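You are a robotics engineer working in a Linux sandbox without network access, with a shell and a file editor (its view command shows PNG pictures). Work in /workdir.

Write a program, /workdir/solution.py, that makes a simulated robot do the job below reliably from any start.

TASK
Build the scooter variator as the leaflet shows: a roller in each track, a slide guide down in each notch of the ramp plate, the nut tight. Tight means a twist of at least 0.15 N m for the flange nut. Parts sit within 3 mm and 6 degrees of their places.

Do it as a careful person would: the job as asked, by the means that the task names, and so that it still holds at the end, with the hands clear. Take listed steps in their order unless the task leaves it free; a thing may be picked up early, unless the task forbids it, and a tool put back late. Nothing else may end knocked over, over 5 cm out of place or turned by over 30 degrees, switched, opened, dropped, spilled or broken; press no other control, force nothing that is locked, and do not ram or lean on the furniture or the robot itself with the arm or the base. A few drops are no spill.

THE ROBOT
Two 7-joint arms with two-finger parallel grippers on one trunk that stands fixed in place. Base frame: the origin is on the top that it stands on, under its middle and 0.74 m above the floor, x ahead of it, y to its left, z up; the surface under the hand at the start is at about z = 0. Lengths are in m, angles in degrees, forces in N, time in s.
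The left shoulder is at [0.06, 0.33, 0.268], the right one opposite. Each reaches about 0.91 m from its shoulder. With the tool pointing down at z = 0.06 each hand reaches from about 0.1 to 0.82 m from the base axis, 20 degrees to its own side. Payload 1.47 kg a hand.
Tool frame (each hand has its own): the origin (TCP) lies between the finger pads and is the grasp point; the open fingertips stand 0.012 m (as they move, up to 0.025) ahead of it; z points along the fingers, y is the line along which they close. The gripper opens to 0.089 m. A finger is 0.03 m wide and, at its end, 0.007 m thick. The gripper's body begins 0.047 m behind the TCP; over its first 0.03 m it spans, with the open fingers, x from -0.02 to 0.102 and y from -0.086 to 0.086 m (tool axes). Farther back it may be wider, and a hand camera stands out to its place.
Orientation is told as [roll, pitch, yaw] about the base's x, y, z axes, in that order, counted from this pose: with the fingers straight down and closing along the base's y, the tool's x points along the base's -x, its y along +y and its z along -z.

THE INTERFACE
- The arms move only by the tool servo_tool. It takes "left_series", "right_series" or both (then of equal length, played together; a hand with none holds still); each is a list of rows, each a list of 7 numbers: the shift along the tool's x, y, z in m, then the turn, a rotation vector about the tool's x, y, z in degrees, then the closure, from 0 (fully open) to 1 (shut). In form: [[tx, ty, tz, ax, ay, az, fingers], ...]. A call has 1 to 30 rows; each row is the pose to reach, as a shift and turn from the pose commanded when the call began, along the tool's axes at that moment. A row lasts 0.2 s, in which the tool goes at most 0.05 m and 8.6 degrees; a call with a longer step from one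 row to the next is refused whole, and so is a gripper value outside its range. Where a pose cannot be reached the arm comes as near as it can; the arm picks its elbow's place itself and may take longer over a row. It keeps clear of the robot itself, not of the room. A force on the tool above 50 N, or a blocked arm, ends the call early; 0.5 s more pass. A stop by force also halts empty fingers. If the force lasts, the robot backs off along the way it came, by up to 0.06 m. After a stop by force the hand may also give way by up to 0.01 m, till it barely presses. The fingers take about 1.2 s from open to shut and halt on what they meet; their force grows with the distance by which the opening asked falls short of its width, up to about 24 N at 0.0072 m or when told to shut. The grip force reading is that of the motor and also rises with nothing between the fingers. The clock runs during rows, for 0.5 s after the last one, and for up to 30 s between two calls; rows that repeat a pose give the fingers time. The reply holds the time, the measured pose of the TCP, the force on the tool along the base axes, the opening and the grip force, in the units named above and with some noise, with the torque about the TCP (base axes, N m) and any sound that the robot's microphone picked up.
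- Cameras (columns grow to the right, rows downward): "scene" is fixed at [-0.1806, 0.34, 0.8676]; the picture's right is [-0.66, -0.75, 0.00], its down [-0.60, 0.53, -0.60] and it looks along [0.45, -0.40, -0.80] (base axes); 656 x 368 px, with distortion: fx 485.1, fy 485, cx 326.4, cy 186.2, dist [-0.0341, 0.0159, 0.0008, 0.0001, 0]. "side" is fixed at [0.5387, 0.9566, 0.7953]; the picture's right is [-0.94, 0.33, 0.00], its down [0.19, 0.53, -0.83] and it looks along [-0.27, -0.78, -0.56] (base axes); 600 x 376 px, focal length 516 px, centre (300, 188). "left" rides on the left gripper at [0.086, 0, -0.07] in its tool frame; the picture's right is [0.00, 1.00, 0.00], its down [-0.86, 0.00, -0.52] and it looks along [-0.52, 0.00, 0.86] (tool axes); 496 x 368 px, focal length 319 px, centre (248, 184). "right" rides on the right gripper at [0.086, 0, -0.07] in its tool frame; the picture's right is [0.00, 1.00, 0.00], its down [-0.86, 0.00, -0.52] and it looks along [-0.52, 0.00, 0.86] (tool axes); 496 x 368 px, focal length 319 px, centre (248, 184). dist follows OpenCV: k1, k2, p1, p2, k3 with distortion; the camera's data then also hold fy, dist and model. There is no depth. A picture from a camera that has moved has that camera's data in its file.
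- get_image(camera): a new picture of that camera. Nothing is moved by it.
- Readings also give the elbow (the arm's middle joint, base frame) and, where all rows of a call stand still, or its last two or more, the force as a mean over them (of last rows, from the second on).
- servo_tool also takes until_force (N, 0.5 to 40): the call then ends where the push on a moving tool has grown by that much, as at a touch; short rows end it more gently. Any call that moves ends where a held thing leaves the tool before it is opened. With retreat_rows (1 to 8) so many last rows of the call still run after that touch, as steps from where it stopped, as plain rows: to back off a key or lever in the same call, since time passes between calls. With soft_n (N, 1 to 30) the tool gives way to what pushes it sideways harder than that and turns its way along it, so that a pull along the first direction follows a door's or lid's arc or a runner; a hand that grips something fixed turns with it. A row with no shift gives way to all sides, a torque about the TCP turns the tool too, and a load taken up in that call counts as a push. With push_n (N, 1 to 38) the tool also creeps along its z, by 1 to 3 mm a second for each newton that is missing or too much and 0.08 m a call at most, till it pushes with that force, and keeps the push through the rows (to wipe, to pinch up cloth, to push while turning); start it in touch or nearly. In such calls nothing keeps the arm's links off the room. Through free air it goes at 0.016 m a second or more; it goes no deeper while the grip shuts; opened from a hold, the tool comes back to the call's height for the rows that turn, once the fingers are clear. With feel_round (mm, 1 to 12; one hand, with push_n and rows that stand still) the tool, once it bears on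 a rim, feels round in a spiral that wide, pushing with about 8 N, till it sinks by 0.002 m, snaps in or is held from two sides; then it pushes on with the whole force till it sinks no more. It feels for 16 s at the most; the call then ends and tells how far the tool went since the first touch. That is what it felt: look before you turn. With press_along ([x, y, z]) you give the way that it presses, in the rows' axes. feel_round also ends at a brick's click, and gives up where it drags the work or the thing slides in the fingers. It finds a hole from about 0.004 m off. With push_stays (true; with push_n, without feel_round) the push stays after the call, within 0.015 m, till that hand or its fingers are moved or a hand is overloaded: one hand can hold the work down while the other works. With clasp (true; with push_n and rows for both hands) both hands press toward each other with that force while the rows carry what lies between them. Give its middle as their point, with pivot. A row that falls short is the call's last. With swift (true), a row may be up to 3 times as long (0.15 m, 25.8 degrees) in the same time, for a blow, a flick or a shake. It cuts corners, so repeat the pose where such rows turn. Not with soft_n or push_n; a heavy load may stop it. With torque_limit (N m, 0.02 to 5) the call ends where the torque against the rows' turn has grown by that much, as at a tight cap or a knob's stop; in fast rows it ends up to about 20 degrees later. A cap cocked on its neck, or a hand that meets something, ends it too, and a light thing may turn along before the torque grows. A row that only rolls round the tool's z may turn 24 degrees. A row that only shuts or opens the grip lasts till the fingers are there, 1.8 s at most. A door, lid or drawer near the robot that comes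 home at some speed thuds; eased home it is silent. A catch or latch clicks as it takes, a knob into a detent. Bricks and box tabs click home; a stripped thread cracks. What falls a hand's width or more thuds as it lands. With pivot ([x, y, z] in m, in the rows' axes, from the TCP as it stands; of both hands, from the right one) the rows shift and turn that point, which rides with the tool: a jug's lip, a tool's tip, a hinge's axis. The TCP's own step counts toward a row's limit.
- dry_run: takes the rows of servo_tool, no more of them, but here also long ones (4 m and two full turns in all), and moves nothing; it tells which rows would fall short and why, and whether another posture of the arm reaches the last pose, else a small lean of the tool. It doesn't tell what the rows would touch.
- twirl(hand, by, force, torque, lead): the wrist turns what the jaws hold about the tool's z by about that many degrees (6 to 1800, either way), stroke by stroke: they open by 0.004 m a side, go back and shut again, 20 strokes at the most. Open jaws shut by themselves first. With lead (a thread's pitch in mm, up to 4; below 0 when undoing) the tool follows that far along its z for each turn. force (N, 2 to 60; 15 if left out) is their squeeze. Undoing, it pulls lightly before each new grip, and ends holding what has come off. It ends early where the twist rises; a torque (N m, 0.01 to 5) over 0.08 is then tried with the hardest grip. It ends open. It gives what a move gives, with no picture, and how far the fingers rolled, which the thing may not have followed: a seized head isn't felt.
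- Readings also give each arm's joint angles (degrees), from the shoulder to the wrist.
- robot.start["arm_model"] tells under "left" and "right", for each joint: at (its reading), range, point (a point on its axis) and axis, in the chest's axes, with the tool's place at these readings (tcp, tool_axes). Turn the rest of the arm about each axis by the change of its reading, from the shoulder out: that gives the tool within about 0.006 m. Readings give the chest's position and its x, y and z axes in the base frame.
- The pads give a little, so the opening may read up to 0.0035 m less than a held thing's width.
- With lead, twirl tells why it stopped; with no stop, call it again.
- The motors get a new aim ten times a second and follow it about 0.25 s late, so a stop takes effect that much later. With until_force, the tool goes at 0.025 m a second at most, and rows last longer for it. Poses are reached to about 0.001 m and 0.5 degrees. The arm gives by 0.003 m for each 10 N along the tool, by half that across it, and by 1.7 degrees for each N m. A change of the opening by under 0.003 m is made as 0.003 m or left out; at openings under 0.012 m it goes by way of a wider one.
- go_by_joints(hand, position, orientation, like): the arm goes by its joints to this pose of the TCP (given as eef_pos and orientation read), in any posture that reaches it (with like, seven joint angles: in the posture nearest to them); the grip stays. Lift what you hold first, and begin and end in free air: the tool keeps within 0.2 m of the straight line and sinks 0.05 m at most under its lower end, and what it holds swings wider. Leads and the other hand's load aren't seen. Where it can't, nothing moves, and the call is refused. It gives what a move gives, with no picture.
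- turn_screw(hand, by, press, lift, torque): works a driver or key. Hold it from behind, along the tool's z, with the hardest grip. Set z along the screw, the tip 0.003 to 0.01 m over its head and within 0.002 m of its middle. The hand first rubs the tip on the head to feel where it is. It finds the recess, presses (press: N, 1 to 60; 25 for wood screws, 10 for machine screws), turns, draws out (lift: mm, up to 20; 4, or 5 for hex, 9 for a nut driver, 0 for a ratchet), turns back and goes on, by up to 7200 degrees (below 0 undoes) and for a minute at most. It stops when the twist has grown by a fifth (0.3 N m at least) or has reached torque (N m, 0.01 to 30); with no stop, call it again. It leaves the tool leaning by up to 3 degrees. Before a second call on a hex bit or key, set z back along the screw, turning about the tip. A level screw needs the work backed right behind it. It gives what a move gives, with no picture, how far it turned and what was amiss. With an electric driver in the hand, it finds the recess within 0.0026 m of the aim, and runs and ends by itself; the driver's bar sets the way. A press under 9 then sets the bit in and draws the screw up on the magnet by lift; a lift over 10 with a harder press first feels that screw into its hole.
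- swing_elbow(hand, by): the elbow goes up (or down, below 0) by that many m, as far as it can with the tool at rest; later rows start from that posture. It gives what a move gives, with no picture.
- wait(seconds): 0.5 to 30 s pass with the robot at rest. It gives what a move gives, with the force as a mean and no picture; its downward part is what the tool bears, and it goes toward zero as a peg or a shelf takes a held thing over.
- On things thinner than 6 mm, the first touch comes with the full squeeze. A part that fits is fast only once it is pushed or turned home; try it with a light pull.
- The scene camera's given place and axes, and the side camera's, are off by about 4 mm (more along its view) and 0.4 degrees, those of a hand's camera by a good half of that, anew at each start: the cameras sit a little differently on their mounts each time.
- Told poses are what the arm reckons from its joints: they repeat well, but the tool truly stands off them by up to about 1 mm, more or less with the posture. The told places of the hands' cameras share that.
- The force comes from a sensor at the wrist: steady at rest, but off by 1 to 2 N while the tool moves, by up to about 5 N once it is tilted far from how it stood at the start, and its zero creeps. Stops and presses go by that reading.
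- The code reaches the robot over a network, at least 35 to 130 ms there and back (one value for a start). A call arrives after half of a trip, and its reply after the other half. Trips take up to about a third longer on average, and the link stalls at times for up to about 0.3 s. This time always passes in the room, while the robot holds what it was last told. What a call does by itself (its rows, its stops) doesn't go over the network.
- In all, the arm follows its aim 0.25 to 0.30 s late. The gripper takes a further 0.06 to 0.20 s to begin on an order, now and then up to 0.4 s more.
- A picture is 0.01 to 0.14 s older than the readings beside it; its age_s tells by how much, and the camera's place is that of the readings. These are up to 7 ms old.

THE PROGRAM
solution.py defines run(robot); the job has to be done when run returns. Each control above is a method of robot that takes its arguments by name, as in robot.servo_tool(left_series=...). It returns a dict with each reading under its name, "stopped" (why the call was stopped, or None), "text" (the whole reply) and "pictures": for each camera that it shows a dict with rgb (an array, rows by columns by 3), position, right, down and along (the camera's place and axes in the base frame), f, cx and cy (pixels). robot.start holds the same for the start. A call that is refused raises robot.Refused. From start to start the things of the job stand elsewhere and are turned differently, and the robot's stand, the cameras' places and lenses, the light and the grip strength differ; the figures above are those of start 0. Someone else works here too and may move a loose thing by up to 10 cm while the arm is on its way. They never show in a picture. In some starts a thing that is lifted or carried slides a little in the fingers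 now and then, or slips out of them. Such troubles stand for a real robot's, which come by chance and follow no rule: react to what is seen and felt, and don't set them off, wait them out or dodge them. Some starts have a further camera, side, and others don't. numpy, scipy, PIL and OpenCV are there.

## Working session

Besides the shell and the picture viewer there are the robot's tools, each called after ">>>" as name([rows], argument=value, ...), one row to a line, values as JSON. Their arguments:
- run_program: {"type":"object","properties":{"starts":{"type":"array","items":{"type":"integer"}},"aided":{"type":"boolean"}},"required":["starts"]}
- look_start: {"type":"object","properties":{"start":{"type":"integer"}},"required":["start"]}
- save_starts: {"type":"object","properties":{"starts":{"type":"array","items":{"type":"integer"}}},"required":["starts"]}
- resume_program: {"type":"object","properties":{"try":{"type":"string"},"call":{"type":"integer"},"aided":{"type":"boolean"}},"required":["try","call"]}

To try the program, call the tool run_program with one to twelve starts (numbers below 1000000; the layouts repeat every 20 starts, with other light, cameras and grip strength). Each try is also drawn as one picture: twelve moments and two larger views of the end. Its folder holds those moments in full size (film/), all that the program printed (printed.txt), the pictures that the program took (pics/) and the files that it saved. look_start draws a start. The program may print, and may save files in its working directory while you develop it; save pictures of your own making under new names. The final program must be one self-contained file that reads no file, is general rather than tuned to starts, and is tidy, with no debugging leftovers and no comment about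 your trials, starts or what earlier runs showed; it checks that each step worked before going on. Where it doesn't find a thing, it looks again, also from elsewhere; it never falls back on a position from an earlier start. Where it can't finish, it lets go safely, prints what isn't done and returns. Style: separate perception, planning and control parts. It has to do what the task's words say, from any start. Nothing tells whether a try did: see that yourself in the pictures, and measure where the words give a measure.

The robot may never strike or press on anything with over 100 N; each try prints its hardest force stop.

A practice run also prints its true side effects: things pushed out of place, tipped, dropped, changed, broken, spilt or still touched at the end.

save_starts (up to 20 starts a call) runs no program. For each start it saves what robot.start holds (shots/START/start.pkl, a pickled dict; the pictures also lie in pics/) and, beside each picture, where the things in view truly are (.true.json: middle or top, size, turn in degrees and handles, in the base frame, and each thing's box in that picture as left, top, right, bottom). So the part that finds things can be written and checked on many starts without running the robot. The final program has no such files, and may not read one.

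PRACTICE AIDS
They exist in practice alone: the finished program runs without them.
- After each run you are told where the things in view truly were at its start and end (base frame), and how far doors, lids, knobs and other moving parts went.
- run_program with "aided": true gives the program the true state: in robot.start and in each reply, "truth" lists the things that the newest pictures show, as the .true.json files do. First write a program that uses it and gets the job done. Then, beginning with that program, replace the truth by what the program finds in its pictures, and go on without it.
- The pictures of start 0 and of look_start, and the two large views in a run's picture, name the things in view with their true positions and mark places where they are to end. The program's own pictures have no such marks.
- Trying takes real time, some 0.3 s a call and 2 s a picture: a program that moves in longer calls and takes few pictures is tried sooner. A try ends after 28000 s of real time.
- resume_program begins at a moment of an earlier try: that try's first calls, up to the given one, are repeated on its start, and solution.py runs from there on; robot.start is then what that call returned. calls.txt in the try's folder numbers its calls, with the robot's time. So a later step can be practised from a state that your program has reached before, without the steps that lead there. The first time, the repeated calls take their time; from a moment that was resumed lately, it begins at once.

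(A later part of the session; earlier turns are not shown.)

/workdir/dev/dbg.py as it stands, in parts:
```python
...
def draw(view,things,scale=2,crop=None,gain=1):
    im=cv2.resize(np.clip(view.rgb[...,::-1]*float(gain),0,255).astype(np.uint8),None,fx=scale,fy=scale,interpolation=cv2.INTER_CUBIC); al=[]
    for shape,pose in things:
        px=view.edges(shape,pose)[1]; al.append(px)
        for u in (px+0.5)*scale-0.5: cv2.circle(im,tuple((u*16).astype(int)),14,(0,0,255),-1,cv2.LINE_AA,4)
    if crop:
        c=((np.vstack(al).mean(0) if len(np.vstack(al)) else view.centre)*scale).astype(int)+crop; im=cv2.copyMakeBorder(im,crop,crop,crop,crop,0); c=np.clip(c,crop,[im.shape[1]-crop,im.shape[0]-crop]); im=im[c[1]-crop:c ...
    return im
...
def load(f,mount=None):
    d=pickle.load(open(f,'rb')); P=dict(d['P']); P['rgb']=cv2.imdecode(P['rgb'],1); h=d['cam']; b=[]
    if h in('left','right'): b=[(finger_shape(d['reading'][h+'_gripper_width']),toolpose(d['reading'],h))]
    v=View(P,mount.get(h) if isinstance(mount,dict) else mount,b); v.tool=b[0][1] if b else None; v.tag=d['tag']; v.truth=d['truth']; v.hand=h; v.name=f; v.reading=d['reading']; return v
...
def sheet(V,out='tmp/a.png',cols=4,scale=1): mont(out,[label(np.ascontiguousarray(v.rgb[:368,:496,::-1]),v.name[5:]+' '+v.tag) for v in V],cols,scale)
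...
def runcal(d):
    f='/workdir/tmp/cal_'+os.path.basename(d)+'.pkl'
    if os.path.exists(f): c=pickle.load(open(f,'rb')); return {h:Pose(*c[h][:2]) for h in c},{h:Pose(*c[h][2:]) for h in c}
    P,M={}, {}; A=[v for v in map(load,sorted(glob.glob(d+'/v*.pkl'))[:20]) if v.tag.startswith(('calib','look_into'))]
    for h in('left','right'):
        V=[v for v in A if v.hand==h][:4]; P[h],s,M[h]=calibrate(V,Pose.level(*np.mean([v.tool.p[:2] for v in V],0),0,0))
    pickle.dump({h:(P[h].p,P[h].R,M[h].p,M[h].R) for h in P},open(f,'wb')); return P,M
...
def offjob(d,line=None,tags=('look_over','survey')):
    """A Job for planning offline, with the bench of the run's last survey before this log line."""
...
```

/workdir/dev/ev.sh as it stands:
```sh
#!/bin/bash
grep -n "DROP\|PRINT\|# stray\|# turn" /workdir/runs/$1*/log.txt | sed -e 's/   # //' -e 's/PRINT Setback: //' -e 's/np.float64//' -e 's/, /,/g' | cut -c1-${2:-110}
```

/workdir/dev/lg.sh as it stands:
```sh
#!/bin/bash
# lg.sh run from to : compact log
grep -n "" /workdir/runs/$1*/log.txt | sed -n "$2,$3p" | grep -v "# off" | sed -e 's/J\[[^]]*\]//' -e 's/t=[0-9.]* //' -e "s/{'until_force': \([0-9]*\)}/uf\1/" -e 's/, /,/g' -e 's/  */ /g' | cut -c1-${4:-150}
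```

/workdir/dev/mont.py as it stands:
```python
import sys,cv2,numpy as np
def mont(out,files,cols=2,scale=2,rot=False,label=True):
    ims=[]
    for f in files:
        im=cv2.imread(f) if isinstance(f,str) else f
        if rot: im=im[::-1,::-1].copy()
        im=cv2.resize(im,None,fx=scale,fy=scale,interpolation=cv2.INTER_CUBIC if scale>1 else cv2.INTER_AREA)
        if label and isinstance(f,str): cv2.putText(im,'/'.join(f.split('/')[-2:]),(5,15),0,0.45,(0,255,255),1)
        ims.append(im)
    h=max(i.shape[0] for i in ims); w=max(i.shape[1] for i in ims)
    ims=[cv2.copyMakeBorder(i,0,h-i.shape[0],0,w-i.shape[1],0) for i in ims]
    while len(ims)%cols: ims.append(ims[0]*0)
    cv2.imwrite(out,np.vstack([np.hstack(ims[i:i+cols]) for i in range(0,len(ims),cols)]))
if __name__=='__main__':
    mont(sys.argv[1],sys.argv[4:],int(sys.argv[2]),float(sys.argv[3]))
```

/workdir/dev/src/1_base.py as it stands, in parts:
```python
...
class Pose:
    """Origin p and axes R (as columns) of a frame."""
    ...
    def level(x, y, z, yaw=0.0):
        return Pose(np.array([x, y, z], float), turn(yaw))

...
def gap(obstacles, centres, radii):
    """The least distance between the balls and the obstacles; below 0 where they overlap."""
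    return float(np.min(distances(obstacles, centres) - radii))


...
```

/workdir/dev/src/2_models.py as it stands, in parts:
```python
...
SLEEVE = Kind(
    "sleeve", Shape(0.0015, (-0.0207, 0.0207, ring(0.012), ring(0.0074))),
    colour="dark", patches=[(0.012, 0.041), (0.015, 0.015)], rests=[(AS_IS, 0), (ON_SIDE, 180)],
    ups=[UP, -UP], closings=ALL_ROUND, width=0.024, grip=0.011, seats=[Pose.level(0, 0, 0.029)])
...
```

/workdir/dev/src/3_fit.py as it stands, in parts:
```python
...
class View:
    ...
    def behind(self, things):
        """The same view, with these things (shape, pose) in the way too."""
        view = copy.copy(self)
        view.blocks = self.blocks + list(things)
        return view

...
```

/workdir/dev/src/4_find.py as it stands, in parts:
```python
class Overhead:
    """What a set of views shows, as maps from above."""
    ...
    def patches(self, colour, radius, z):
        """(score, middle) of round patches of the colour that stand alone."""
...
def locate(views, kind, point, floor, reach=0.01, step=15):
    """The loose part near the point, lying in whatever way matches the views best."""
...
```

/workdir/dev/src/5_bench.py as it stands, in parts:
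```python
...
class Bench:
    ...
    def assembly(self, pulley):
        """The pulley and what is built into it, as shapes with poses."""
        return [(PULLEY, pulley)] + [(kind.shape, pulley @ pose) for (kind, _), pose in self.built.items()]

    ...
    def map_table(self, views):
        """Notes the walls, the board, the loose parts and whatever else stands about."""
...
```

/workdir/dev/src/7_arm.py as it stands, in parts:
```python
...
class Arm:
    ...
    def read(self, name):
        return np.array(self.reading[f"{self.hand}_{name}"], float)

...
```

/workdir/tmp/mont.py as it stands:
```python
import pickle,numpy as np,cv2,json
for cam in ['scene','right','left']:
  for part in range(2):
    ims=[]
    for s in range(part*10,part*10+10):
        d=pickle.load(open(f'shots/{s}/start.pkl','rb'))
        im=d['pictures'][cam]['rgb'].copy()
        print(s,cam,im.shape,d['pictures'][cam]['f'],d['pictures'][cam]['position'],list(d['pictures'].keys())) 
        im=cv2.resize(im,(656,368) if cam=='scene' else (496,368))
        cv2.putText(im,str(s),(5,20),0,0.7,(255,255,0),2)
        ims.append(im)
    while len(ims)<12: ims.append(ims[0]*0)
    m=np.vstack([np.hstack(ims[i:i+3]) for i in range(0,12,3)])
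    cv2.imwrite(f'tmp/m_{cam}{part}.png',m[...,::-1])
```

>>> run_program(starts=[16,19,2,5], aided=true)

```text
start 16: the program ran to its end; ended at 448 s after 230 calls; force stops 1, the hardest at 70 N; side effects: none; picture: runs/029_start16/film.png
truly, at the start (base frame, m): steel sleeve middle [0.194, 0.146, 0.021], turned 73.0 degrees; roller weight middle [0.321, 0.258, 0.016], turned -8.0 degrees; roller weight middle [0.315, 0.214, 0.016], turned -8.0 degrees; roller weight middle [0.308, 0.171, 0.016], turned -8.0 degrees; roller weight middle [0.378, 0.249, 0.016], turned 172.0 degrees; roller weight middle [0.371, 0.206, 0.016], turned 172.0 degrees; roller weight middle [0.365, 0.162, 0.016], turned 172.0 degrees; ramp plate middle [0.371, -0.301, 0.007], turned -130.0 degrees; slide guide middle [0.355, -0.193, 0.009], turned -101.0 degrees; slide guide middle [0.475, 0.202, 0.009], turned 101.0 degrees; flange nut middle [0.259, -0.137, 0.006], turned 79.0 degrees; leaflet middle [0.611, 0.082, 0.133], turned -87.0 degrees; new brake pad middle [0.395, 0.556, 0.031], turned -90.0 degrees; pad stand middle [0.395, 0.58, 0.01], turned -90.0 degrees; new brake pad middle [0.395, 0.604, 0.031], turned 90.0 degrees; leaflet middle [0.624, 0.67, 0.133], turned -90.0 degrees
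truly, at the end (base frame, m): steel sleeve middle [0.388, 0.002, 0.06], turned -60.0 degrees; roller weight middle [0.321, 0.258, 0.016], turned -8.0 degrees; roller weight middle [0.315, 0.214, 0.016], turned -8.0 degrees; roller weight middle [0.308, 0.171, 0.016], turned -8.0 degrees; roller weight middle [0.378, 0.249, 0.016], turned 172.0 degrees; roller weight middle [0.371, 0.206, 0.016], turned 172.0 degrees; roller weight middle [0.365, 0.162, 0.016], turned 172.0 degrees; ramp plate middle [0.371, -0.301, 0.007], turned -130.0 degrees; slide guide middle [0.355, -0.193, 0.009], turned -101.0 degrees; slide guide middle [0.475, 0.202, 0.009], turned 101.0 degrees; slide guide middle [0.209, -0.085, 0.009], turned 152.0 degrees; flange nut middle [0.259, -0.137, 0.006], turned 79.0 degrees; roller board middle [0.343, 0.21, 0.004], turned -98.0 degrees; new brake pad middle [0.395, 0.556, 0.031], turned -90.0 degrees; pad pin middle [0.275, 0.596, 0.016], turned -88.0 degrees; pad stand middle [0.395, 0.58, 0.01], turned -90.0 degrees
Setback: the sleeve slipped out of the fingers.
Setback: stopped (right hand): the held thing left the tool; the commanded pose is now the measured one.
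Setback: the fingers missed the sleeve.
Setback: the fingers missed the sleeve.
Not done: 1 x sleeve, 1 x ramp plate.

start 19: the program ran to its end; ended at 392 s after 183 calls; force stops 0; side effects: none; picture: runs/029_start19/film.png
truly, at the start (base frame, m): steel sleeve middle [0.107, -0.089, 0.021], turned -12.0 degrees; roller weight middle [0.169, 0.139, 0.016], turned -18.0 degrees; roller weight middle [0.155, 0.097, 0.016], turned -18.0 degrees; roller weight middle [0.141, 0.055, 0.016], turned -18.0 degrees; roller weight middle [0.223, 0.121, 0.016], turned 162.0 degrees; roller weight middle [0.209, 0.079, 0.016], turned 162.0 degrees; roller weight middle [0.196, 0.037, 0.016], turned 162.0 degrees; ramp plate middle [0.243, -0.41, 0.007], turned 133.0 degrees; slide guide middle [0.346, -0.285, 0.009], turned 34.0 degrees; slide guide middle [0.442, 0.152, 0.009], turned 2.0 degrees; slide guide middle [0.33, 0.073, 0.009], turned -29.0 degrees; flange nut middle [0.299, 0.022, 0.006], turned 90.0 degrees; leaflet middle [0.523, -0.146, 0.133], turned -99.0 degrees; roller board middle [0.182, 0.088, 0.004], turned -108.0 degrees; new brake pad middle [0.345, 0.456, 0.031], turned -90.0 degrees
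truly, at the end (base frame, m): steel sleeve middle [0.33, -0.089, 0.059], turned -180.0 degrees; roller weight middle [0.169, 0.139, 0.016], turned -18.0 degrees; roller weight middle [0.155, 0.097, 0.016], turned -18.0 degrees; roller weight middle [0.141, 0.055, 0.016], turned -18.0 degrees; roller weight middle [0.223, 0.121, 0.016], turned 162.0 degrees; roller weight middle [0.209, 0.079, 0.016], turned 162.0 degrees; roller weight middle [0.196, 0.037, 0.016], turned 162.0 degrees; ramp plate middle [0.243, -0.41, 0.007], turned 133.0 degrees; slide guide middle [0.346, -0.285, 0.009], turned 34.0 degrees; slide guide middle [0.442, 0.152, 0.009], turned 2.0 degrees; slide guide middle [0.33, 0.073, 0.009], turned -29.0 degrees; flange nut middle [0.299, 0.022, 0.006], turned 90.0 degrees; new brake pad middle [0.345, 0.456, 0.031], turned -90.0 degrees; new brake pad middle [0.345, 0.504, 0.031], turned 90.0 degrees; pad stand middle [0.345, 0.48, 0.01], turned -90.0 degrees; pad pin middle [0.225, 0.496, 0.016], turned -88.0 degrees
Setback: the sleeve isn't where it was seen.
Setback: the sleeve isn't where it was seen.
Setback: the sleeve isn't where it was seen.
Setback: the sleeve slipped out of the fingers.
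Not done: 1 x sleeve, 1 x ramp plate.

start 2: the program ran to its end; ended at 789 s after 445 calls; force stops 0; side effects: none; picture: runs/029_start2/film.png
truly, at the start (base frame, m): steel sleeve middle [0.263, -0.267, 0.021], turned 122.0 degrees; roller weight middle [0.29, 0.147, 0.016], turned 13.0 degrees; roller weight middle [0.3, 0.104, 0.016], turned 13.0 degrees; roller weight middle [0.31, 0.061, 0.016], turned 13.0 degrees; roller weight middle [0.345, 0.16, 0.016], turned -167.0 degrees; roller weight middle [0.356, 0.118, 0.016], turned -167.0 degrees; roller weight middle [0.366, 0.075, 0.016], turned -167.0 degrees; ramp plate middle [0.386, -0.311, 0.007], turned 150.0 degrees; slide guide middle [0.421, -0.099, 0.009], turned 69.0 degrees; slide guide middle [0.15, -0.147, 0.009], turned 17.0 degrees; slide guide middle [0.212, -0.002, 0.009], turned 85.0 degrees; flange nut middle [0.416, -0.158, 0.006], turned -32.0 degrees; leaflet middle [0.571, -0.115, 0.133], turned -90.0 degrees; roller board middle [0.328, 0.111, 0.004], turned -77.0 degrees
truly, at the end (base frame, m): 
Setback: the sleeve isn't where it was seen.
Setback: the sleeve slipped out of the fingers.
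Setback: the ramp plate slipped out of the fingers.
Setback: the fingers met something by the ramp plate.
Setback: the fingers met something by the ramp plate.
Setback: the ramp plate slipped out of the fingers.
Not done: 1 x ramp plate.

start 5: the program ran to its end; ended at 523 s after 285 calls; force stops 0; side effects: none; picture: runs/029_start5/film.png
truly, at the start (base frame, m): steel sleeve middle [0.385, -0.2, 0.021], turned 53.0 degrees; roller weight middle [0.182, 0.182, 0.016], turned -13.0 degrees; roller weight middle [0.172, 0.139, 0.016], turned -13.0 degrees; roller weight middle [0.162, 0.096, 0.016], turned -13.0 degrees; roller weight middle [0.238, 0.169, 0.016], turned 167.0 degrees; roller weight middle [0.228, 0.126, 0.016], turned 167.0 degrees; roller weight middle [0.218, 0.083, 0.016], turned 167.0 degrees; ramp plate middle [0.255, -0.226, 0.007], turned 113.0 degrees; slide guide middle [0.501, 0.062, 0.009], turned 45.0 degrees; slide guide middle [0.402, 0.107, 0.009], turned 148.0 degrees; slide guide middle [0.492, 0.25, 0.009], turned 158.0 degrees; flange nut middle [0.157, -0.054, 0.006], turned 164.0 degrees; roller board middle [0.2, 0.132, 0.004], turned -103.0 degrees; leaflet middle [0.624, -0.01, 0.133], turned -90.0 degrees
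truly, at the end (base frame, m): steel sleeve middle [0.355, -0.01, 0.029], turned 76.0 degrees; roller weight middle [0.182, 0.182, 0.016], turned -13.0 degrees; roller weight middle [0.172, 0.139, 0.016], turned -13.0 degrees; roller weight middle [0.162, 0.096, 0.016], turned -13.0 degrees; roller weight middle [0.238, 0.169, 0.016], turned 167.0 degrees; roller weight middle [0.228, 0.126, 0.016], turned 167.0 degrees; roller weight middle [0.218, 0.083, 0.016], turned 167.0 degrees; ramp plate middle [0.459, 0.014, 0.022], turned 60.0 degrees; slide guide middle [0.512, 0.069, 0.009], turned 34.0 degrees; slide guide middle [0.402, 0.107, 0.009], turned 148.0 degrees; slide guide middle [0.492, 0.25, 0.009], turned 158.0 degrees; pad pin middle [0.275, 0.596, 0.016], turned -88.0 degrees; pin rest middle [0.275, 0.594, 0.007], turned -90.0 degrees; roller board middle [0.2, 0.132, 0.004], turned -103.0 degrees
Setback: the sleeve slipped out of the fingers.
Setback: the ramp plate slipped out of the fingers.
Setback: the ramp plate slipped out of the fingers.
Setback: the ramp plate isn't where it was seen.
Setback: no ramp plate is in sight.
Not done: 1 x ramp plate.
```

```bash
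cd /workdir && for s in 19 2; do grep -n "loose\|locate sleeve\|PRINT\|stray" runs/029_start$s/log.txt | sed -e "s/('r[^)]*), //g" -e "s/('fl[^)]*), //g" -e "s/('sli[^)]*)//g" | cut -c1-140 | grep -v "stray.* 0.[012][0-9]*$" | head -20; echo; done; grep -n "above 50\|force" runs/029_start16/log.txt | grep -v "until_force" | cut -c1-300; dev/ev.sh 029_start16 | grep -v "stray.* 0.[012][0-9]*$"
```

```text
34:   # loose [('sleeve', [351, 456, 12], 0.19), , , ]
39:   # locate sleeve [357.7, 447.5, 12.0] [90.0, -0.0, 110.0] 0.14
42:   # locate sleeve [358.6, 452.1, 17.5] [87.5, -0.1, 118.9] 0.15
43:   # PRINT Setback: the sleeve isn't where it was seen.
65:   # loose [('sleeve', [-20, 259, 12], 0.18), , , ]
81:   # locate sleeve [-15.5, 269.0, 20.7] [0.0, 0.0, -4.4] 0.04
84:   # locate sleeve [-14.0, 271.2, 19.3] [-23.6, 28.6, -5.9] 0.06
85:   # PRINT Setback: the sleeve isn't where it was seen.
135:   # loose [('sleeve', [106, -88, 21], 0.7), , , ]
140:   # locate sleeve [106.5, -88.7, 20.7] [0.0, 0.0, 2.4] 0.55
145:   # locate sleeve [106.3, -89.4, 19.8] [-0.9, -0.1, -4.9] 0.24
146:   # PRINT Setback: the sleeve isn't where it was seen.
196:   # loose [('sleeve', [31, -103, 21], 0.79), , , ]
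199:   # locate sleeve [29.7, -102.3, 20.7] [0.0, 0.0, -23.1] 0.57
206:   # locate sleeve [29.5, -102.2, 20.7] [-0.2, 0.1, -14.4] 0.55
226:   # PRINT Setback: the sleeve slipped out of the fingers.
228:   # PRINT Not done: 1 x sleeve, 1 x ramp plate.

34:   # loose [('sleeve', [263, -268, 21], 0.54), , , ]
38:   # locate sleeve [263.0, -267.0, 20.7] [0.0, 0.0, -1.0] 0.55
51:   # locate sleeve [263.8, -268.2, 18.2] [-0.4, -0.4, 0.3] 0.28
52:   # PRINT Setback: the sleeve isn't where it was seen.
85:   # loose [('sleeve', [256, -328, 21], 0.56), , , ]
88:   # locate sleeve [257.1, -327.0, 20.7] [0.0, 0.0, 0.5] 0.48
101:   # locate sleeve [256.8, -327.8, 19.7] [0.1, 0.6, 2.0] 0.52
127:   # PRINT Setback: the sleeve slipped out of the fingers.
176:   # loose [('sleeve', [233, 662, 21], 0.2), , , ]
183:   # stray sleeve [280.7, -110.5, 55.1] [89.7, -0.6, 164.6] 0.42
192:   # locate sleeve [280.4, -110.0, 56.0] [90.0, 0.0, 163.5] 0.47
195:   # locate sleeve [281.1, -110.4, 54.7] [91.1, -0.2, 162.9] 0.44
221:   # locate sleeve [273.9, -249.2, 12.0] [90.0, 0.0, 134.1] 0.43
224:   # locate sleeve [274.4, -249.2, 10.4] [89.6, 1.0, 134.3] 0.49
250:   # locate sleeve [275.3, -277.3, 12.0] [90.0, 0.0, 134.4] 0.49
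253:   # locate sleeve [275.0, -277.2, 11.6] [91.7, -1.4, 134.9] 0.5
279:   # locate sleeve [274.5, -275.8, 12.0] [90.0, 0.0, 136.4] 0.45
282:   # locate sleeve [274.1, -275.9, 11.7] [90.1, 0.3, 135.3] 0.45
308:   # locate sleeve [276.0, -275.4, 12.0] [90.0, 0.0, 135.2] 0.53
311:   # locate sleeve [276.1, -275.2, 11.4] [88.5, 0.6, 135.0] 0.56

141:104 t=186.8 servo r [0.3374, -0.0253, 0.0833] [-1.2, -27.5, 42.3] F[1.4, -1.0, -1.3] w=0.0112 J[67, 7, -8, 137, 140, -13, 56]   stopped in row 3 (right hand): the force on the tool passed its limit at 70 N (the readings are from after the stop); the commanded pose is now the measured one
64:DROP sleeve pulley [-0.00337949 -0.02808684  0.01219221]
69:the sleeve slipped out of the fingers.
107:stray sleeve [327.5,-9.8,46.4] [89.5,-0.1,88.7] 0.3
108:stray sleeve [328.1,-14.9,54.0] [92.6,0.6,93.6] 0.31
120:turn ('right','[336.4,-20.2,72.2] [-180.0,29.6,-137.4]',(0.024),0.006,78)
145:stopped (right hand): the held thing left the tool; the commanded pose is now the measured one.
206:stray sleeve [328.6,-1.4,52.4] [90.4,-0.5,81.5] 0.32
222:turn ('left','[334.5,-9.9,72.1] [-180.0,-37.8,173.9]',(0.0265),0.006,-61)
233:the fingers missed the sleeve.
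288:stray sleeve [327.6,-5.6,52.0] [91.0,28.6,91.2] 0.31
289:stray sleeve [327.7,-10.1,51.1] [90.8,0.2,90.6] 0.32
290:stray sleeve [328.1,-16.0,53.0] [92.4,0.5,94.0] 0.3
310:the fingers missed the sleeve.
314:PRINT Not done: 1 x sleeve,1 x ramp plate.
```

```bash
cd /workdir && dev/lg.sh 029_start16 100 146 200; cat > tmp/t9.py <<'E'
exec(open('/workdir/dev/dbg.py').read())
d='runs/029_start19'
V=[load(d+f'/v{i:03d}.pkl') for i in range(1,7)]
P,Mt=runcal(d)
V=[load(d+f'/v{i:03d}.pkl',Mt) for i in range(1,7)]
ims=[draw(v,[(SLEEVE.shape,Pose.level(0.107,-0.089,0.021))],1) for v in V]
mont('tmp/a.png',ims,3,1)
E
python3 tmp/t9.py
```

```text
100: # loose [('ramp p',[372,-302,11],0.44),('roller',[372,206,16],0.7),('roller',[315,215,16],0.66),('roller',[308,171,16],0.65),('roller',[365,164,16],0.56),('roller',[379,250,16],0.54),('roller',[3
101: # stray sleeve [386.9,2.1,59.1] [66.2,10.1,83.6] 0.29
102: # stray sleeve [383.0,-0.6,53.9] [89.8,0.8,109.2] 0.24
103: # stray sleeve [353.8,17.5,49.2] [88.5,27.7,0.9] 0.27
104: # stray sleeve [354.2,18.1,53.8] [92.6,0.3,1.0] 0.25
105: # stray sleeve [336.2,10.4,51.2] [93.3,-0.3,47.2] 0.23
106: # stray sleeve [327.5,-4.2,59.8] [94.7,22.5,90.5] 0.28
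107: # stray sleeve [327.5,-9.8,46.4] [89.5,-0.1,88.7] 0.3
108: # stray sleeve [328.1,-14.9,54.0] [92.6,0.6,93.6] 0.31
109: # stray sleeve [342.8,-37.2,54.1] [89.8,-0.6,-1.0] 0.25
110: # stray sleeve [363.0,-36.6,53.6] [86.9,-0.1,6.3] 0.28
111: # stray sleeve [373.4,-31.5,51.3] [94.7,0.2,46.2] 0.27
112: # stray sleeve [384.3,-15.9,50.8] [89.1,0.2,78.7] 0.22
113:84 go_by r [0.3281,-0.0156,0.1373] [0.0,0.1,0.0] F[0.2,0.0,0.1] w=0.0 
114:85 servo r [0.3282,-0.0157,0.1371] [0.0,0.1,0.0] F[0.6,0.1,-0.1] w=0.036 
115:86 picture 28 right examine sleeve
116: # locate sleeve [326.9,-14.1,56.0] [90.0,0.0,102.9] 0.28
117:87 go_by r [0.3268,-0.0147,0.1383] [-0.1,0.1,-60.2] F[0.1,0.1,0.0] w=0.036 
118:88 picture 29 right examine sleeve
119: # locate sleeve [331.8,-25.5,52.2] [91.9,-0.0,134.2] 0.29
120: # turn ('right','[336.4,-20.2,72.2] [-180.0,29.6,-137.4]',np.float64(0.024),0.006,78)
121:89 go_by r [0.3212,0.0373,0.1509] [-3.0,14.7,-87.3] F[0.3,-0.6,0.1] w=0.036 
122:90 go_by r [0.3335,0.0748,0.17] [-15.5,23.2,-119.6] F[-0.2,-1.3,0.0] w=0.036 
123:91 go_by r [0.3578,0.0928,0.1868] [-31.7,21.3,-153.8] F[-0.3,-1.6,-0.2] w=0.036 
124:92 go_by r [0.3829,0.0892,0.1935] [-42.7,9.2,175.0] F[0.1,-1.7,-0.3] w=0.036 
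125:93 go_by r [0.401,0.0691,0.1875] [-45.3,-7.7,146.8] F[-0.1,-1.8,-0.5] w=0.036 
126:94 go_by r [0.4029,0.0375,0.17] [-38.3,-24.1,117.2] F[0.2,-1.5,-0.1] w=0.036 
127:95 go_by r [0.3813,0.0051,0.1447] [-20.5,-33.3,81.1] F[0.5,-1.6,-0.2] w=0.036 
128:96 go_by r [0.3365,-0.0209,0.12] [-0.2,-29.6,42.9] F[0.7,-1.0,-0.3] w=0.036 
129:97 servo r [0.3367,-0.0207,0.12] [-0.2,-29.6,42.9] F[0.6,-0.9,-0.1] w=0.036 
130:98 servo r [0.3363,-0.0203,0.114] [-0.2,-29.6,42.9] F[0.5,-0.9,-0.2] w=0.036 uf8 
132:99 servo r [0.3367,-0.0203,0.1007] [-0.1,-29.5,42.9] F[0.7,-1.0,-0.2] w=0.036 
134:100 servo r [0.3369,-0.0212,0.0729] [-0.2,-29.6,42.9] F[1.0,-1.6,1.6] w=0.036 uf6 
136:101 servo r [0.3396,-0.0239,0.0736] [-0.2,-29.7,42.1] F[5.3,-4.3,2.1] w=0.0136 
137:102 picture 30 right take sleeve
138: # grip sleeve [16.6 -0. 15.1] d[-0.0,-0.2,0.0] r[-0.0,0.0,0.0] 0.23
139:103 servo r [0.3396,-0.0238,0.0737] [-0.2,-29.4,42.0] F[-0.6,-2.9,2.7] w=0.0136 uf15 stopped in row 1 (right hand): the force on the tool changed by as much as was asked; the commanded pose now li
141:104 servo r [0.3374,-0.0253,0.0833] [-1.2,-27.5,42.3] F[1.4,-1.0,-1.3] w=0.0112 stopped in row 3 (right hand): the force on the tool passed its limit at 70 N (the readings are from after the stop)
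143:105 go_by_joints REFUSED it found no way there; nothing moved {'hand': 'right','position': [0.3578188615593422,-0.03451153825472988,0.1433147405914632],'like': [82.14538417769097,-6.80609857927485
144:106 go_by r [0.3502,-0.0288,0.1133] [-17.0,-27.4,75.4] F[0.7,-0.8,0.3] w=0.0 stopped (right hand): the held thing left the tool; the commanded pose is now the measured one
145: # PRINT Setback: stopped (right hand): the held thing left the tool; the commanded pose is now the measured one.
146:107 go_by r [0.4159,-0.0011,0.1827] [-24.7,-39.6,88.7] F[0.2,-1.5,-0.2] w=0.0 
```

View /workdir/tmp/a.png

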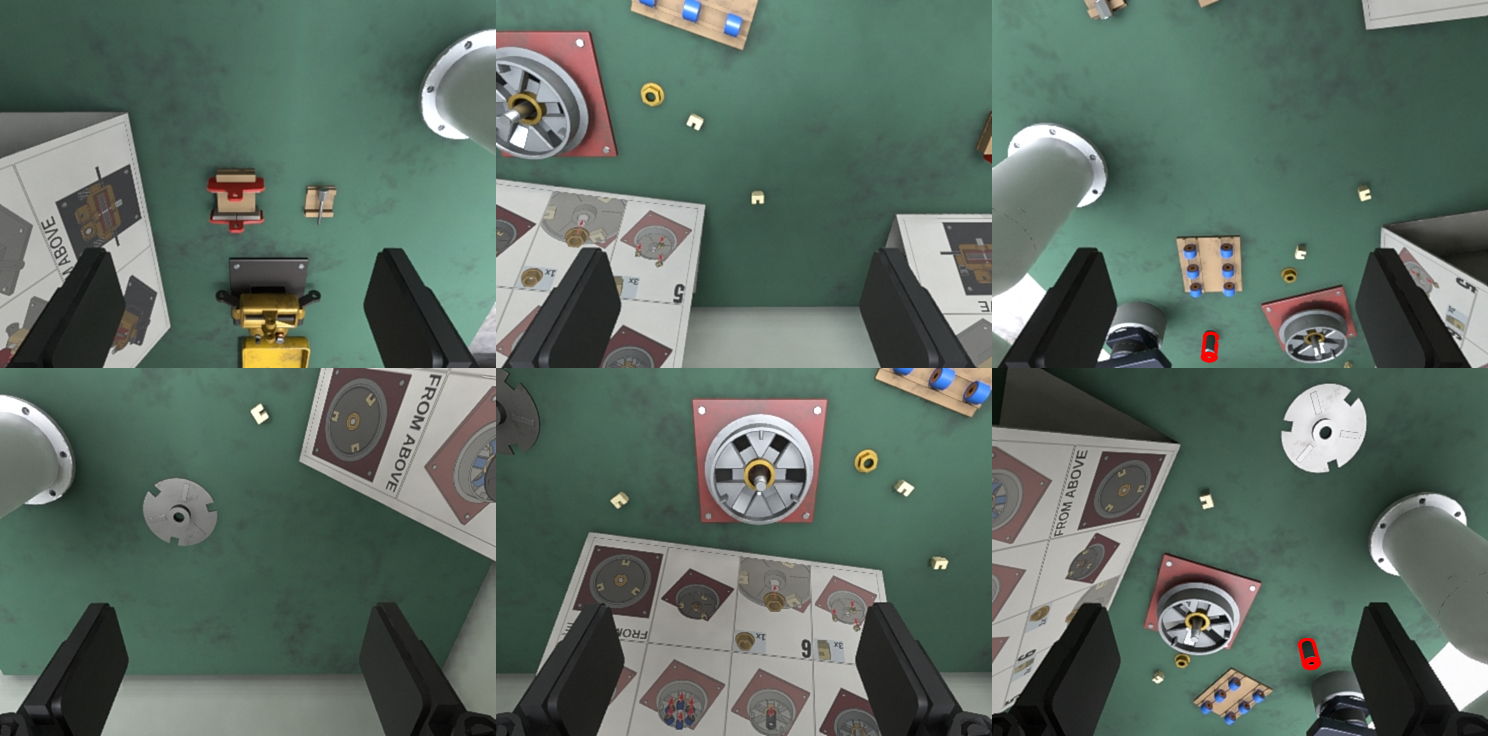

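```bash
cd /workdir && dev/ev.sh 029_start2 | grep -v "stray.* 0.[012][0-9]*$"; dev/lg.sh 029_start2 224 282 130 | grep -v "go_by"; cat > tmp/t12.py <<'E'
exec(open('/workdir/dev/dbg.py').read())
d='runs/029_start19'; job=offjob(d,34); b=job.bench
b.map_table(job.views)
V=[v.behind(b.assembly(b.pulley)) for v in job.views]
above=Overhead(V,(-0.02,0.76),(-0.7,0.7))
for r,z in SLEEVE.patches:
    print(r,[(round(s,2),p[:2].round(3).tolist(),round(gap(b.fixed,p,0.002),3)) for s,p in sorted(above.patches('dark',r,z),key=first,reverse=True)[:14]])
print(locate(V,SLEEVE,np.array([.107,-.089,.04]),0,0.005,30).score)
E
python3 tmp/t12.py
```

```text
52:the sleeve isn't where it was seen.
122:DROP sleeve pulley [-0.01811276  0.0233924   0.01230491]
127:the sleeve slipped out of the fingers.
183:stray sleeve [280.7,-110.5,55.1] [89.7,-0.6,164.6] 0.42
196:turn ('left','[281.2,-109.9,78.4] [180.0,0.0,163.8]',(0.0416),0.006,0)
225:turn ('left','[274.3,-249.0,31.3] [-180.0,0.0,-135.3]',(0.024),0.006,0)
254:turn ('left','[274.8,-277.3,32.5] [-180.0,0.0,-135.0]',(0.024),0.006,0)
283:turn ('left','[274.0,-275.8,32.7] [180.0,0.0,44.9]',(0.024),0.006,0)
312:turn ('left','[285.6,-265.8,31.3] [180.0,33.4,45.4]',(0.024),0.006,88)
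410:DROP ramp plate pulley [-0.01976112 -0.00394397  0.01190306]
415:the ramp plate slipped out of the fingers.
452:the fingers met something by the ramp plate.
518:the fingers met something by the ramp plate.
588:DROP ramp plate pulley [-0.02731698  0.00133611  0.01182011]
593:the ramp plate slipped out of the fingers.
595:PRINT Not done: 1 x ramp plate.
224: # locate sleeve [274.4,-249.2,10.4] [89.6,1.0,134.3] 0.49
225: # turn ('left','[274.3,-249.0,31.3] [-180.0,0.0,-135.3]',np.float64(0.024),0.006,0)
227:177 servo l [0.2748,-0.2489,0.1195] [0.1,0.1,44.6] F[0.9,-0.1,0.3] w=0.036 
228:178 servo l [0.2745,-0.2489,0.0671] [0.2,0.1,44.6] F[0.2,0.3,0.0] w=0.036 uf8 
230:179 servo l [0.2742,-0.2485,0.0538] [0.2,0.1,44.6] F[0.0,-0.2,-0.3] w=0.036 
232:180 servo l [0.2742,-0.2488,0.0314] [0.1,0.1,44.6] F[0.1,0.1,-0.1] w=0.036 uf6 
234:181 servo l [0.2741,-0.2487,0.0314] [0.2,0.1,44.6] F[-0.1,0.1,0.0] w=0.0232 
235:182 picture 57 left take sleeve
236: # grip sleeve [ 0. 0. 21.] d[-1.6,0.3,0.0] r[-0.0,0.0,0.0] 0.4
237:183 servo l [0.2743,-0.2493,0.1205] [0.2,0.1,44.6] F[0.0,0.2,-0.6] w=0.0232 
240:185 servo l [0.2739,-0.276,0.0541] [0.1,0.1,44.6] F[0.1,-0.1,-1.0] w=0.0232 
242:186 servo l [0.2743,-0.2764,0.0331] [0.2,0.1,44.6] F[0.3,0.2,-0.7] w=0.0232 uf4 
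244:187 servo l [0.2743,-0.2764,0.0332] [0.2,0.1,44.6] F[0.1,0.2,0.1] w=0.0336 
245:188 servo l [0.274,-0.276,0.1356] [0.2,0.1,44.6] F[0.2,0.2,0.0] w=0.0336 
248:190 servo l [0.2755,-0.2751,0.1148] [0.0,0.0,59.9] F[0.4,0.1,0.0] w=0.0364 
249:191 picture 58 left examine sleeve
250: # locate sleeve [275.3,-277.3,12.0] [90.0,0.0,134.4] 0.49
252:193 picture 59 left examine sleeve
253: # locate sleeve [275.0,-277.2,11.6] [91.7,-1.4,134.9] 0.5
254: # turn ('left','[274.8,-277.3,32.5] [-180.0,0.0,-135.0]',np.float64(0.024),0.006,0)
256:195 servo l [0.2749,-0.2769,0.1203] [0.1,0.0,44.9] F[0.2,0.4,0.3] w=0.0364 
257:196 servo l [0.2749,-0.2771,0.069] [0.1,0.0,44.9] F[0.3,0.1,0.1] w=0.0364 uf8 
259:197 servo l [0.2748,-0.2771,0.0558] [0.1,0.0,44.9] F[0.3,0.2,-0.1] w=0.0364 
261:198 servo l [0.275,-0.2771,0.0324] [0.1,0.0,44.9] F[0.4,-0.1,0.0] w=0.0364 uf6 
263:199 servo l [0.2749,-0.277,0.0324] [0.1,-0.1,44.9] F[0.3,0.0,0.2] w=0.0236 
264:200 picture 60 left take sleeve
265: # grip sleeve [ 0.3 0. 20.8] d[-1.1,-0.3,0.0] r[-0.0,-0.0,-0.0] 0.53
266:201 servo l [0.275,-0.2774,0.1207] [0.1,0.0,44.9] F[0.2,-0.2,-0.9] w=0.0236 
269:203 servo l [0.2742,-0.2748,0.0538] [0.0,0.0,44.9] F[0.8,0.1,-0.8] w=0.0236 
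271:204 servo l [0.2744,-0.2754,0.0334] [0.1,0.0,44.9] F[0.2,0.0,-0.7] w=0.0236 uf4 
273:205 servo l [0.2743,-0.2753,0.0342] [0.0,0.0,44.9] F[0.4,-0.5,-0.1] w=0.0336 
274:206 servo l [0.2745,-0.2747,0.1354] [0.1,0.0,44.9] F[0.7,-0.2,-0.1] w=0.0336 
277:208 servo l [0.2751,-0.2747,0.1148] [0.1,0.0,60.0] F[0.5,0.2,-0.2] w=0.0368 
278:209 picture 61 left examine sleeve
279: # locate sleeve [274.5,-275.8,12.0] [90.0,0.0,136.4] 0.45
281:211 picture 62 left examine sleeve
282: # locate sleeve [274.1,-275.9,11.7] [90.1,0.3,135.3] 0.45
0.012 [(0.65, [0.236, 0.658], -0.022), (0.62, [0.348, 0.448], 0.04), (0.61, [0.666, -0.506], 0.014), (0.6, [0.266, 0.698], -0.041), (0.59, [0.64, -0.44], -0.015), (0.59, [0.714, -0.272], -0.024), (0.59, [0.61, -0.366], -0.025), (0.58, [0.724, -0.652], -0.034), (0.57, [0.58, -0.348], -0.027), (0.56, [0.43, -0.304], -0.002), (0.56, [0.022, -0.082], 0.028), (0.55, [0.352, 0.662], -0.026), (0.54, [0.252, 0.576], 0.022), (0.54, [0.346, 0.574], 0.011)]
0.015 [(0.62, [-0.02, 0.26], 0.199), (0.61, [0.692, -0.534], -0.002), (0.6, [0.658, -0.448], -0.027), (0.57, [0.222, 0.68], -0.016), (0.56, [0.346, 0.462], 0.026), (0.55, [0.454, 0.024], 0.002), (0.55, [0.344, 0.602], -0.003), (0.54, [0.072, 0.284], 0.218), (0.53, [0.108, -0.092], 0.063), (0.53, [0.25, 0.602], -0.004), (0.53, [0.72, -0.214], -0.03), (0.51, [0.628, -0.374], -0.021), (0.51, [0.404, -0.332], 0.004), (0.51, [0.37, 0.672], -0.012)]
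0.7021284362693602
```

```bash
cd /workdir && dev/lg.sh 029_start2 432 452 150 | grep -v "go_by"; echo; dev/lg.sh 029_start2 500 518 150 | grep -v "go_by"; echo; grep -n "plate\|PRINT" runs/029_start5/log.txt | sed -e "s/('ro[^)]*), //g" -e "s/('fl[^)]*), //g" -e "s/('sli[^)]*)//g" | cut -c1-130 | sed -n 6,60p
```

```text
432:315 picture 83 right look_into_pulley
434:317 picture 84 right look_into_pulley
436:319 picture 85 right look_into_pulley
437: # seated ramp plate d[2.3,0.6,0.1] r[-0.3,-0.7,-0.0] 0.13
438: # loose [('ramp p',[213,-160,8],0.36),('roller',[365,75,16],0.71),('roller',[355,118,16],0.64),('roller',[310,62,16],0.67),('roller',[345,161,16]
440:321 servo r [0.2129,-0.1597,0.1146] [-0.1,0.1,0.0] F[0.3,0.3,1.1] w=0.04 
441:322 picture 86 right examine ramp plate
442: # locate ramp plate [212.2,-156.9,7.0] [0.0,0.0,54.0] 0.28
444:324 servo r [0.2125,-0.1574,0.0591] [0.0,0.1,-6.0] F[0.1,0.4,1.1] w=0.04 uf8 
446:325 picture 87 right examine ramp plate
447: # locate ramp plate [211.7,-156.5,10.1] [0.0,-0.9,54.6] 0.29
448:326 servo r [0.2123,-0.1558,0.0502] [0.1,0.1,-4.9] F[-2.9,0.3,5.6] w=0.04 
450:327 servo r [0.212,-0.1565,0.0496] [0.3,0.0,-5.1] F[-2.2,-0.4,3.1] w=0.04 uf6 stopped in row 1 (right hand): the force on the tool changed by as m
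452: # PRINT Setback: the fingers met something by the ramp plate.

501:375 picture 109 left look_into_pulley
502: # seated ramp plate d[-1.6,0.5,-0.0] r[1.2,0.4,-0.3] 0.16
503: # loose [('ramp p',[209,-160,13],0.28),('roller',[355,118,16],0.52),('roller',[345,161,16],0.5),('roller',[366,75,16],0.46),('roller',[310,62,16]
504: # stray ramp plate [304.2,-109.1,51.0] [0.0,0.0,50.4] 0.22
506:377 servo l [0.2082,-0.16,0.1151] [0.0,-0.2,-30.0] F[1.1,0.1,0.3] w=0.0404 
507:378 picture 110 left examine ramp plate
508: # locate ramp plate [211.7,-158.5,7.0] [0.0,0.0,55.9] 0.34
510:380 servo l [0.2121,-0.1585,0.0587] [0.0,-0.2,-4.1] F[1.1,0.1,0.4] w=0.0404 uf8 
512:381 picture 111 left examine ramp plate
513: # locate ramp plate [211.4,-157.9,10.3] [0.2,-1.4,55.8] 0.33
514:382 servo l [0.2112,-0.1579,0.0506] [0.0,-0.2,-4.1] F[0.7,-0.3,2.3] w=0.0404 
516:383 servo l [0.2111,-0.1576,0.049] [0.1,-0.1,-4.1] F[0.4,-0.1,-0.5] w=0.0404 uf6 stopped in row 1 (left hand): the force on the tool changed by as
518: # PRINT Setback: the fingers met something by the ramp plate.

185:127 picture 39 right take ramp plate
186:   # grip ramp plate [ 0.2  0.  22.8] d[-0.5, -0.4, 0.0] r[0.0, -0.0, -0.0] 0.75
199:   # DROP ramp plate pulley [0.01686366 0.01108678 0.01230039]
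204:   # PRINT Setback: the ramp plate slipped out of the fingers.
226:   # seated ramp plate d[-2.9, 0.4, -0.3] r[0.9, 0.6, -0.2] 0.16
230:164 picture 50 right examine ramp plate
231:   # locate ramp plate [464.8, 37.0, 7.0] [0.0, 0.0, 48.8] 0.37
235:167 picture 51 right examine ramp plate
236:   # locate ramp plate [463.3, 37.5, 13.4] [7.2, 2.3, 48.0] 0.59
242:171 picture 52 right take ramp plate
243:   # grip ramp plate [ 0.3 -0.  22.7] d[-0.2, -0.3, 0.0] r[-0.0, -0.0, 0.1] 0.81
249:   # DROP ramp plate pulley [0.0330507  0.00606973 0.01184188]
254:   # PRINT Setback: the ramp plate slipped out of the fingers.
302:   # seated ramp plate d[1.3, 0.8, -0.3] r[1.2, -1.4, 0.4] 0.13
304:   # stray ramp plate [352.3, -6.9, 41.8] [22.0, -0.7, 57.2] 0.19
307:227 picture 75 left examine ramp plate
308:   # locate ramp plate [460.8, 16.8, 7.0] [0.0, 0.0, 61.5] 0.21
312:230 picture 76 left examine ramp plate
313:   # locate ramp plate [459.7, 15.0, 22.3] [5.2, 18.7, 32.1] 0.31
319:234 picture 77 left examine ramp plate
320:   # locate ramp plate [465.1, 18.0, 6.7] [1.7, 4.5, 65.5] 0.18
326:238 picture 78 left examine ramp plate
327:   # locate ramp plate [460.3, 16.2, 9.4] [0.9, -0.1, 61.3] 0.18
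328:   # PRINT Setback: the ramp plate isn't where it was seen.
376:   # seated ramp plate d[-2.8, 0.2, -0.4] r[-0.5, 1.5, -0.5] 0.16
378:   # stray ramp plate [354.2, -9.0, 51.0] [0.0, 0.0, 86.2] 0.21
379:   # PRINT Setback: no ramp plate is in sight.
381:   # PRINT Not done: 1 x ramp plate.
```

```bash
cd /workdir && cat > tmp/t9.py <<'E'
exec(open('/workdir/dev/dbg.py').read())
V=[load(f'runs/029_start2/v{i:03d}.pkl') for i in (85,86,87,111)]+[load(f'runs/029_start5/v{i:03d}.pkl') for i in (75,76,77,78)]+[load(f'runs/029_start16/v{i:03d}.pkl') for i in (24,25,26,27)]
sheet(V,'tmp/a.png',4,1)
for v in V[1:2]+V[4:5]+V[8:9]: print([ (t['name'],t['centre'],t.get('tilt'),t['yaw']) for t in v.truth if t['name'] in('ramp plate','steel sleeve')])
E
python3 tmp/t9.py
```

```text
[]
[('steel sleeve', [0.355, -0.01, 0.029], 0, 76.0), ('ramp plate', [0.459, 0.014, 0.022], 18, 60.0)]
[('steel sleeve', [0.388, 0.002, 0.06], 57, -60.0), ('ramp plate', [0.371, -0.301, 0.007], 0, -130.0)]
```

View /workdir/tmp/a.png

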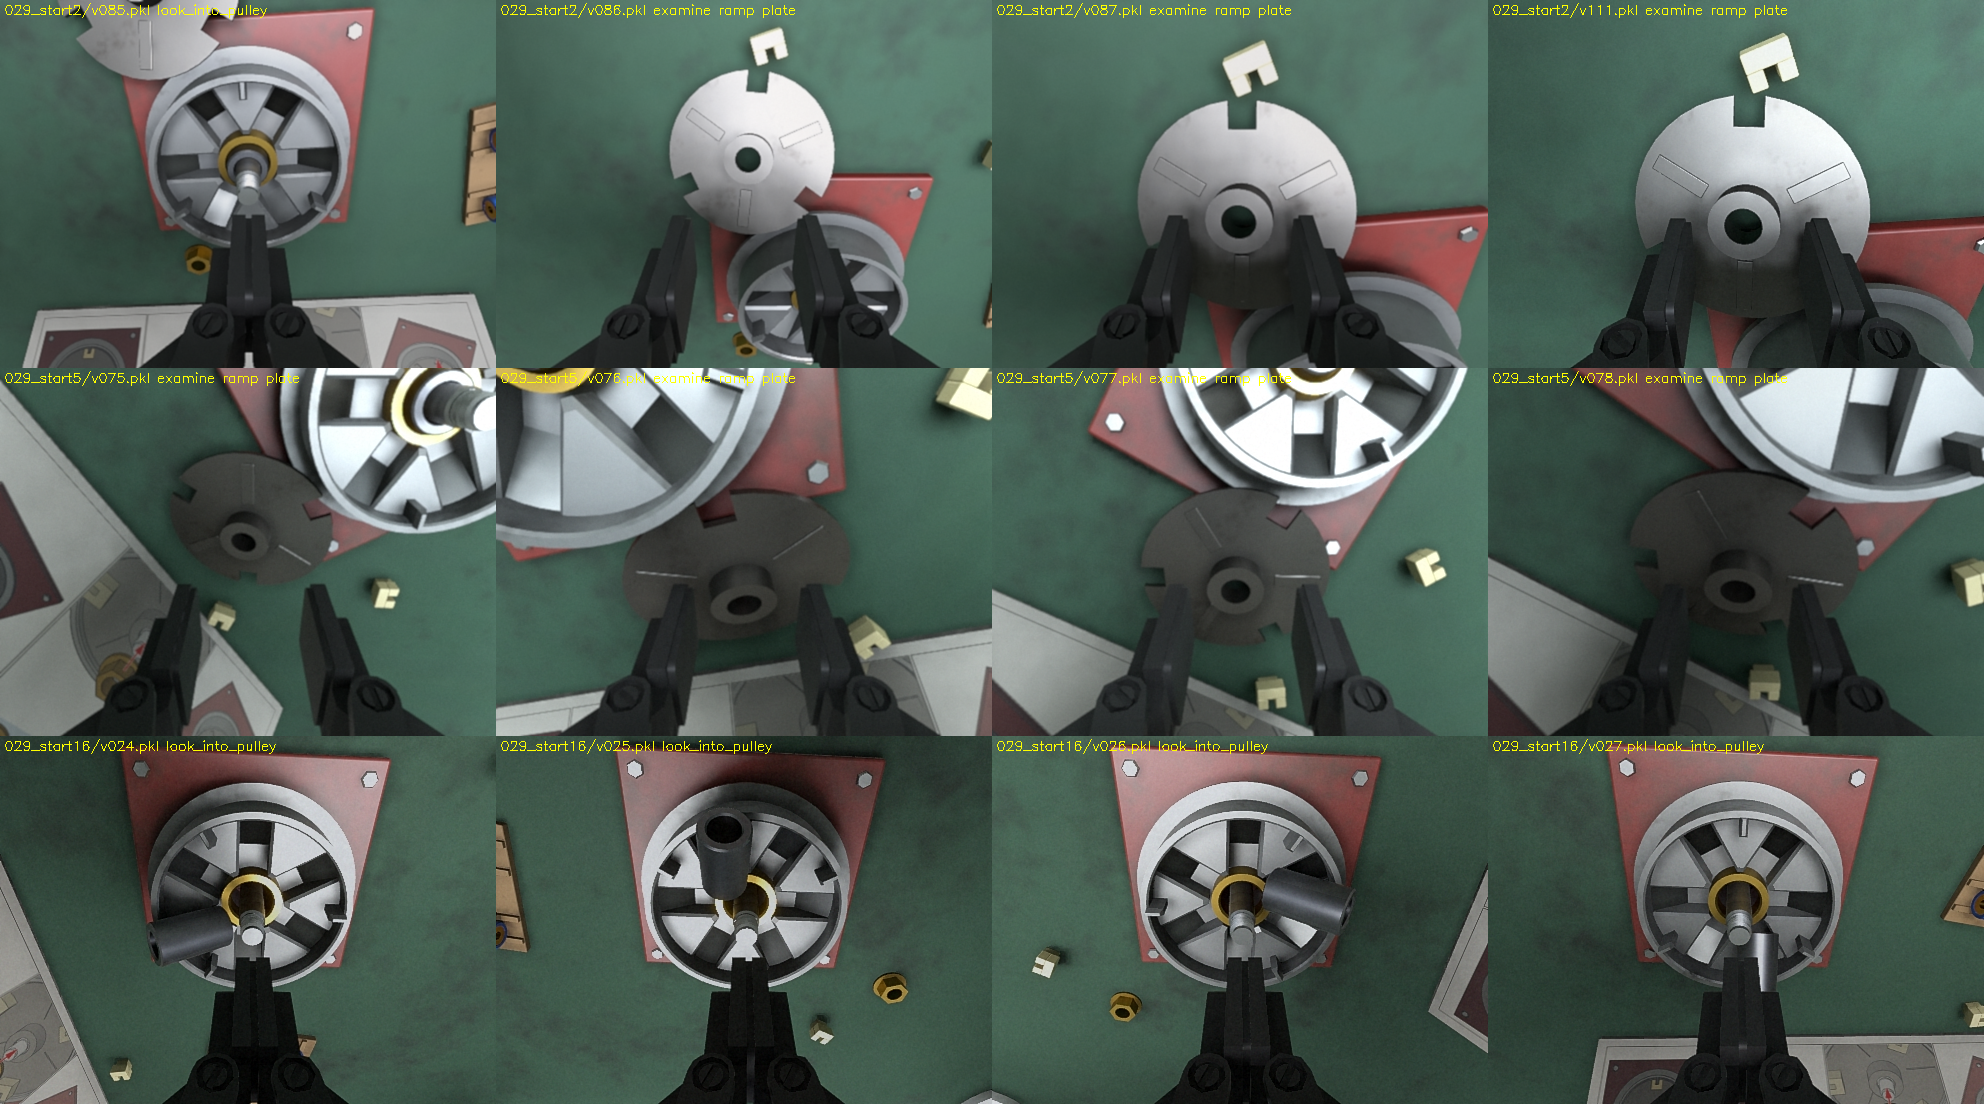

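```bash
cd /workdir && grep -n -B6 "stray roller.* 0.5" runs/028_start18/log.txt | grep picture | head -3; grep -n "examine roller\|locate roller" runs/028_start18/log.txt | head -12;  grep -n "look_into_pulley" runs/029_start16/log.txt | awk '{printf "%s:%s ",$3,$4}'; echo; grep -n "look_into_pulley" runs/028_start18/log.txt | awk -F'[: ]' '$1>330 && $1<440 || $1>790&&$1<880 {printf "%s:%s:%s ",$1,$4,$5}'; grep "calib" runs/029_start{2,5,16}/log.txt runs/028_start18/log.txt| cut -c1-120
```

```text
245:181 picture 62 left examine roller
246:   # locate roller [163.5, 268.8, 15.6] [90.0, -0.0, 14.1] 0.63
248:183 picture 63 left examine roller
249:   # locate roller [164.1, 269.1, 16.1] [90.4, 0.9, 13.9] 0.6
298:223 picture 65 left examine roller
299:   # locate roller [224.2, 400.0, 9.6] [90.0, 0.0, -13.6] 0.62
305:228 picture 66 left examine roller
306:   # locate roller [224.3, 400.0, 9.5] [87.8, 0.2, 163.8] 0.67
361:268 picture 78 right examine roller
362:   # locate roller [381.6, 107.9, 53.6] [90.0, 0.0, 119.6] 0.23
367:272 picture 79 right examine roller
368:   # locate roller [385.6, 107.0, 47.6] [-31.1, -21.1, 0.7] 0.51
7:left 8:left 9:left 10:left 11:right 12:right 13:right 14:right 24:right 25:right 26:right 27:right 49:left 50:left 51:left 52:left 73:right 74:right 75:right 76:right 
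344:74:right 346:75:right 348:76:right 350:77:right 419:96:left 421:97:left 423:98:left 425:99:left 806:164:right 808:165:right 810:166:right 812:167:right 867:186:left 869:187:left 871:188:left 873:189:left runs/029_start2/log.txt:   # calib [305.7, -109.9, 0.0] [0.0, 0.0, 0.6] 0.6
runs/029_start2/log.txt:   # calib [305.4, -110.3, 0.0] [0.0, 0.0, 0.2] 0.57
runs/029_start5/log.txt:   # calib [355.2, -9.4, 0.0] [0.0, 0.0, -0.0] 0.53
runs/029_start5/log.txt:   # calib [355.5, -9.5, 0.0] [0.0, 0.0, 0.1] 0.59
runs/029_start16/log.txt:   # calib [355.1, -9.8, 0.0] [0.0, 0.0, 0.1] 0.6
runs/029_start16/log.txt:   # calib [355.2, -9.7, 0.0] [0.0, 0.0, -0.1] 0.59
runs/028_start18/log.txt:   # calib [354.3, 90.1, 0.0] [0.0, 0.0, -0.1] 0.6
runs/028_start18/log.txt:   # calib [354.9, 90.5, 0.0] [0.0, 0.0, -0.2] 0.59
```

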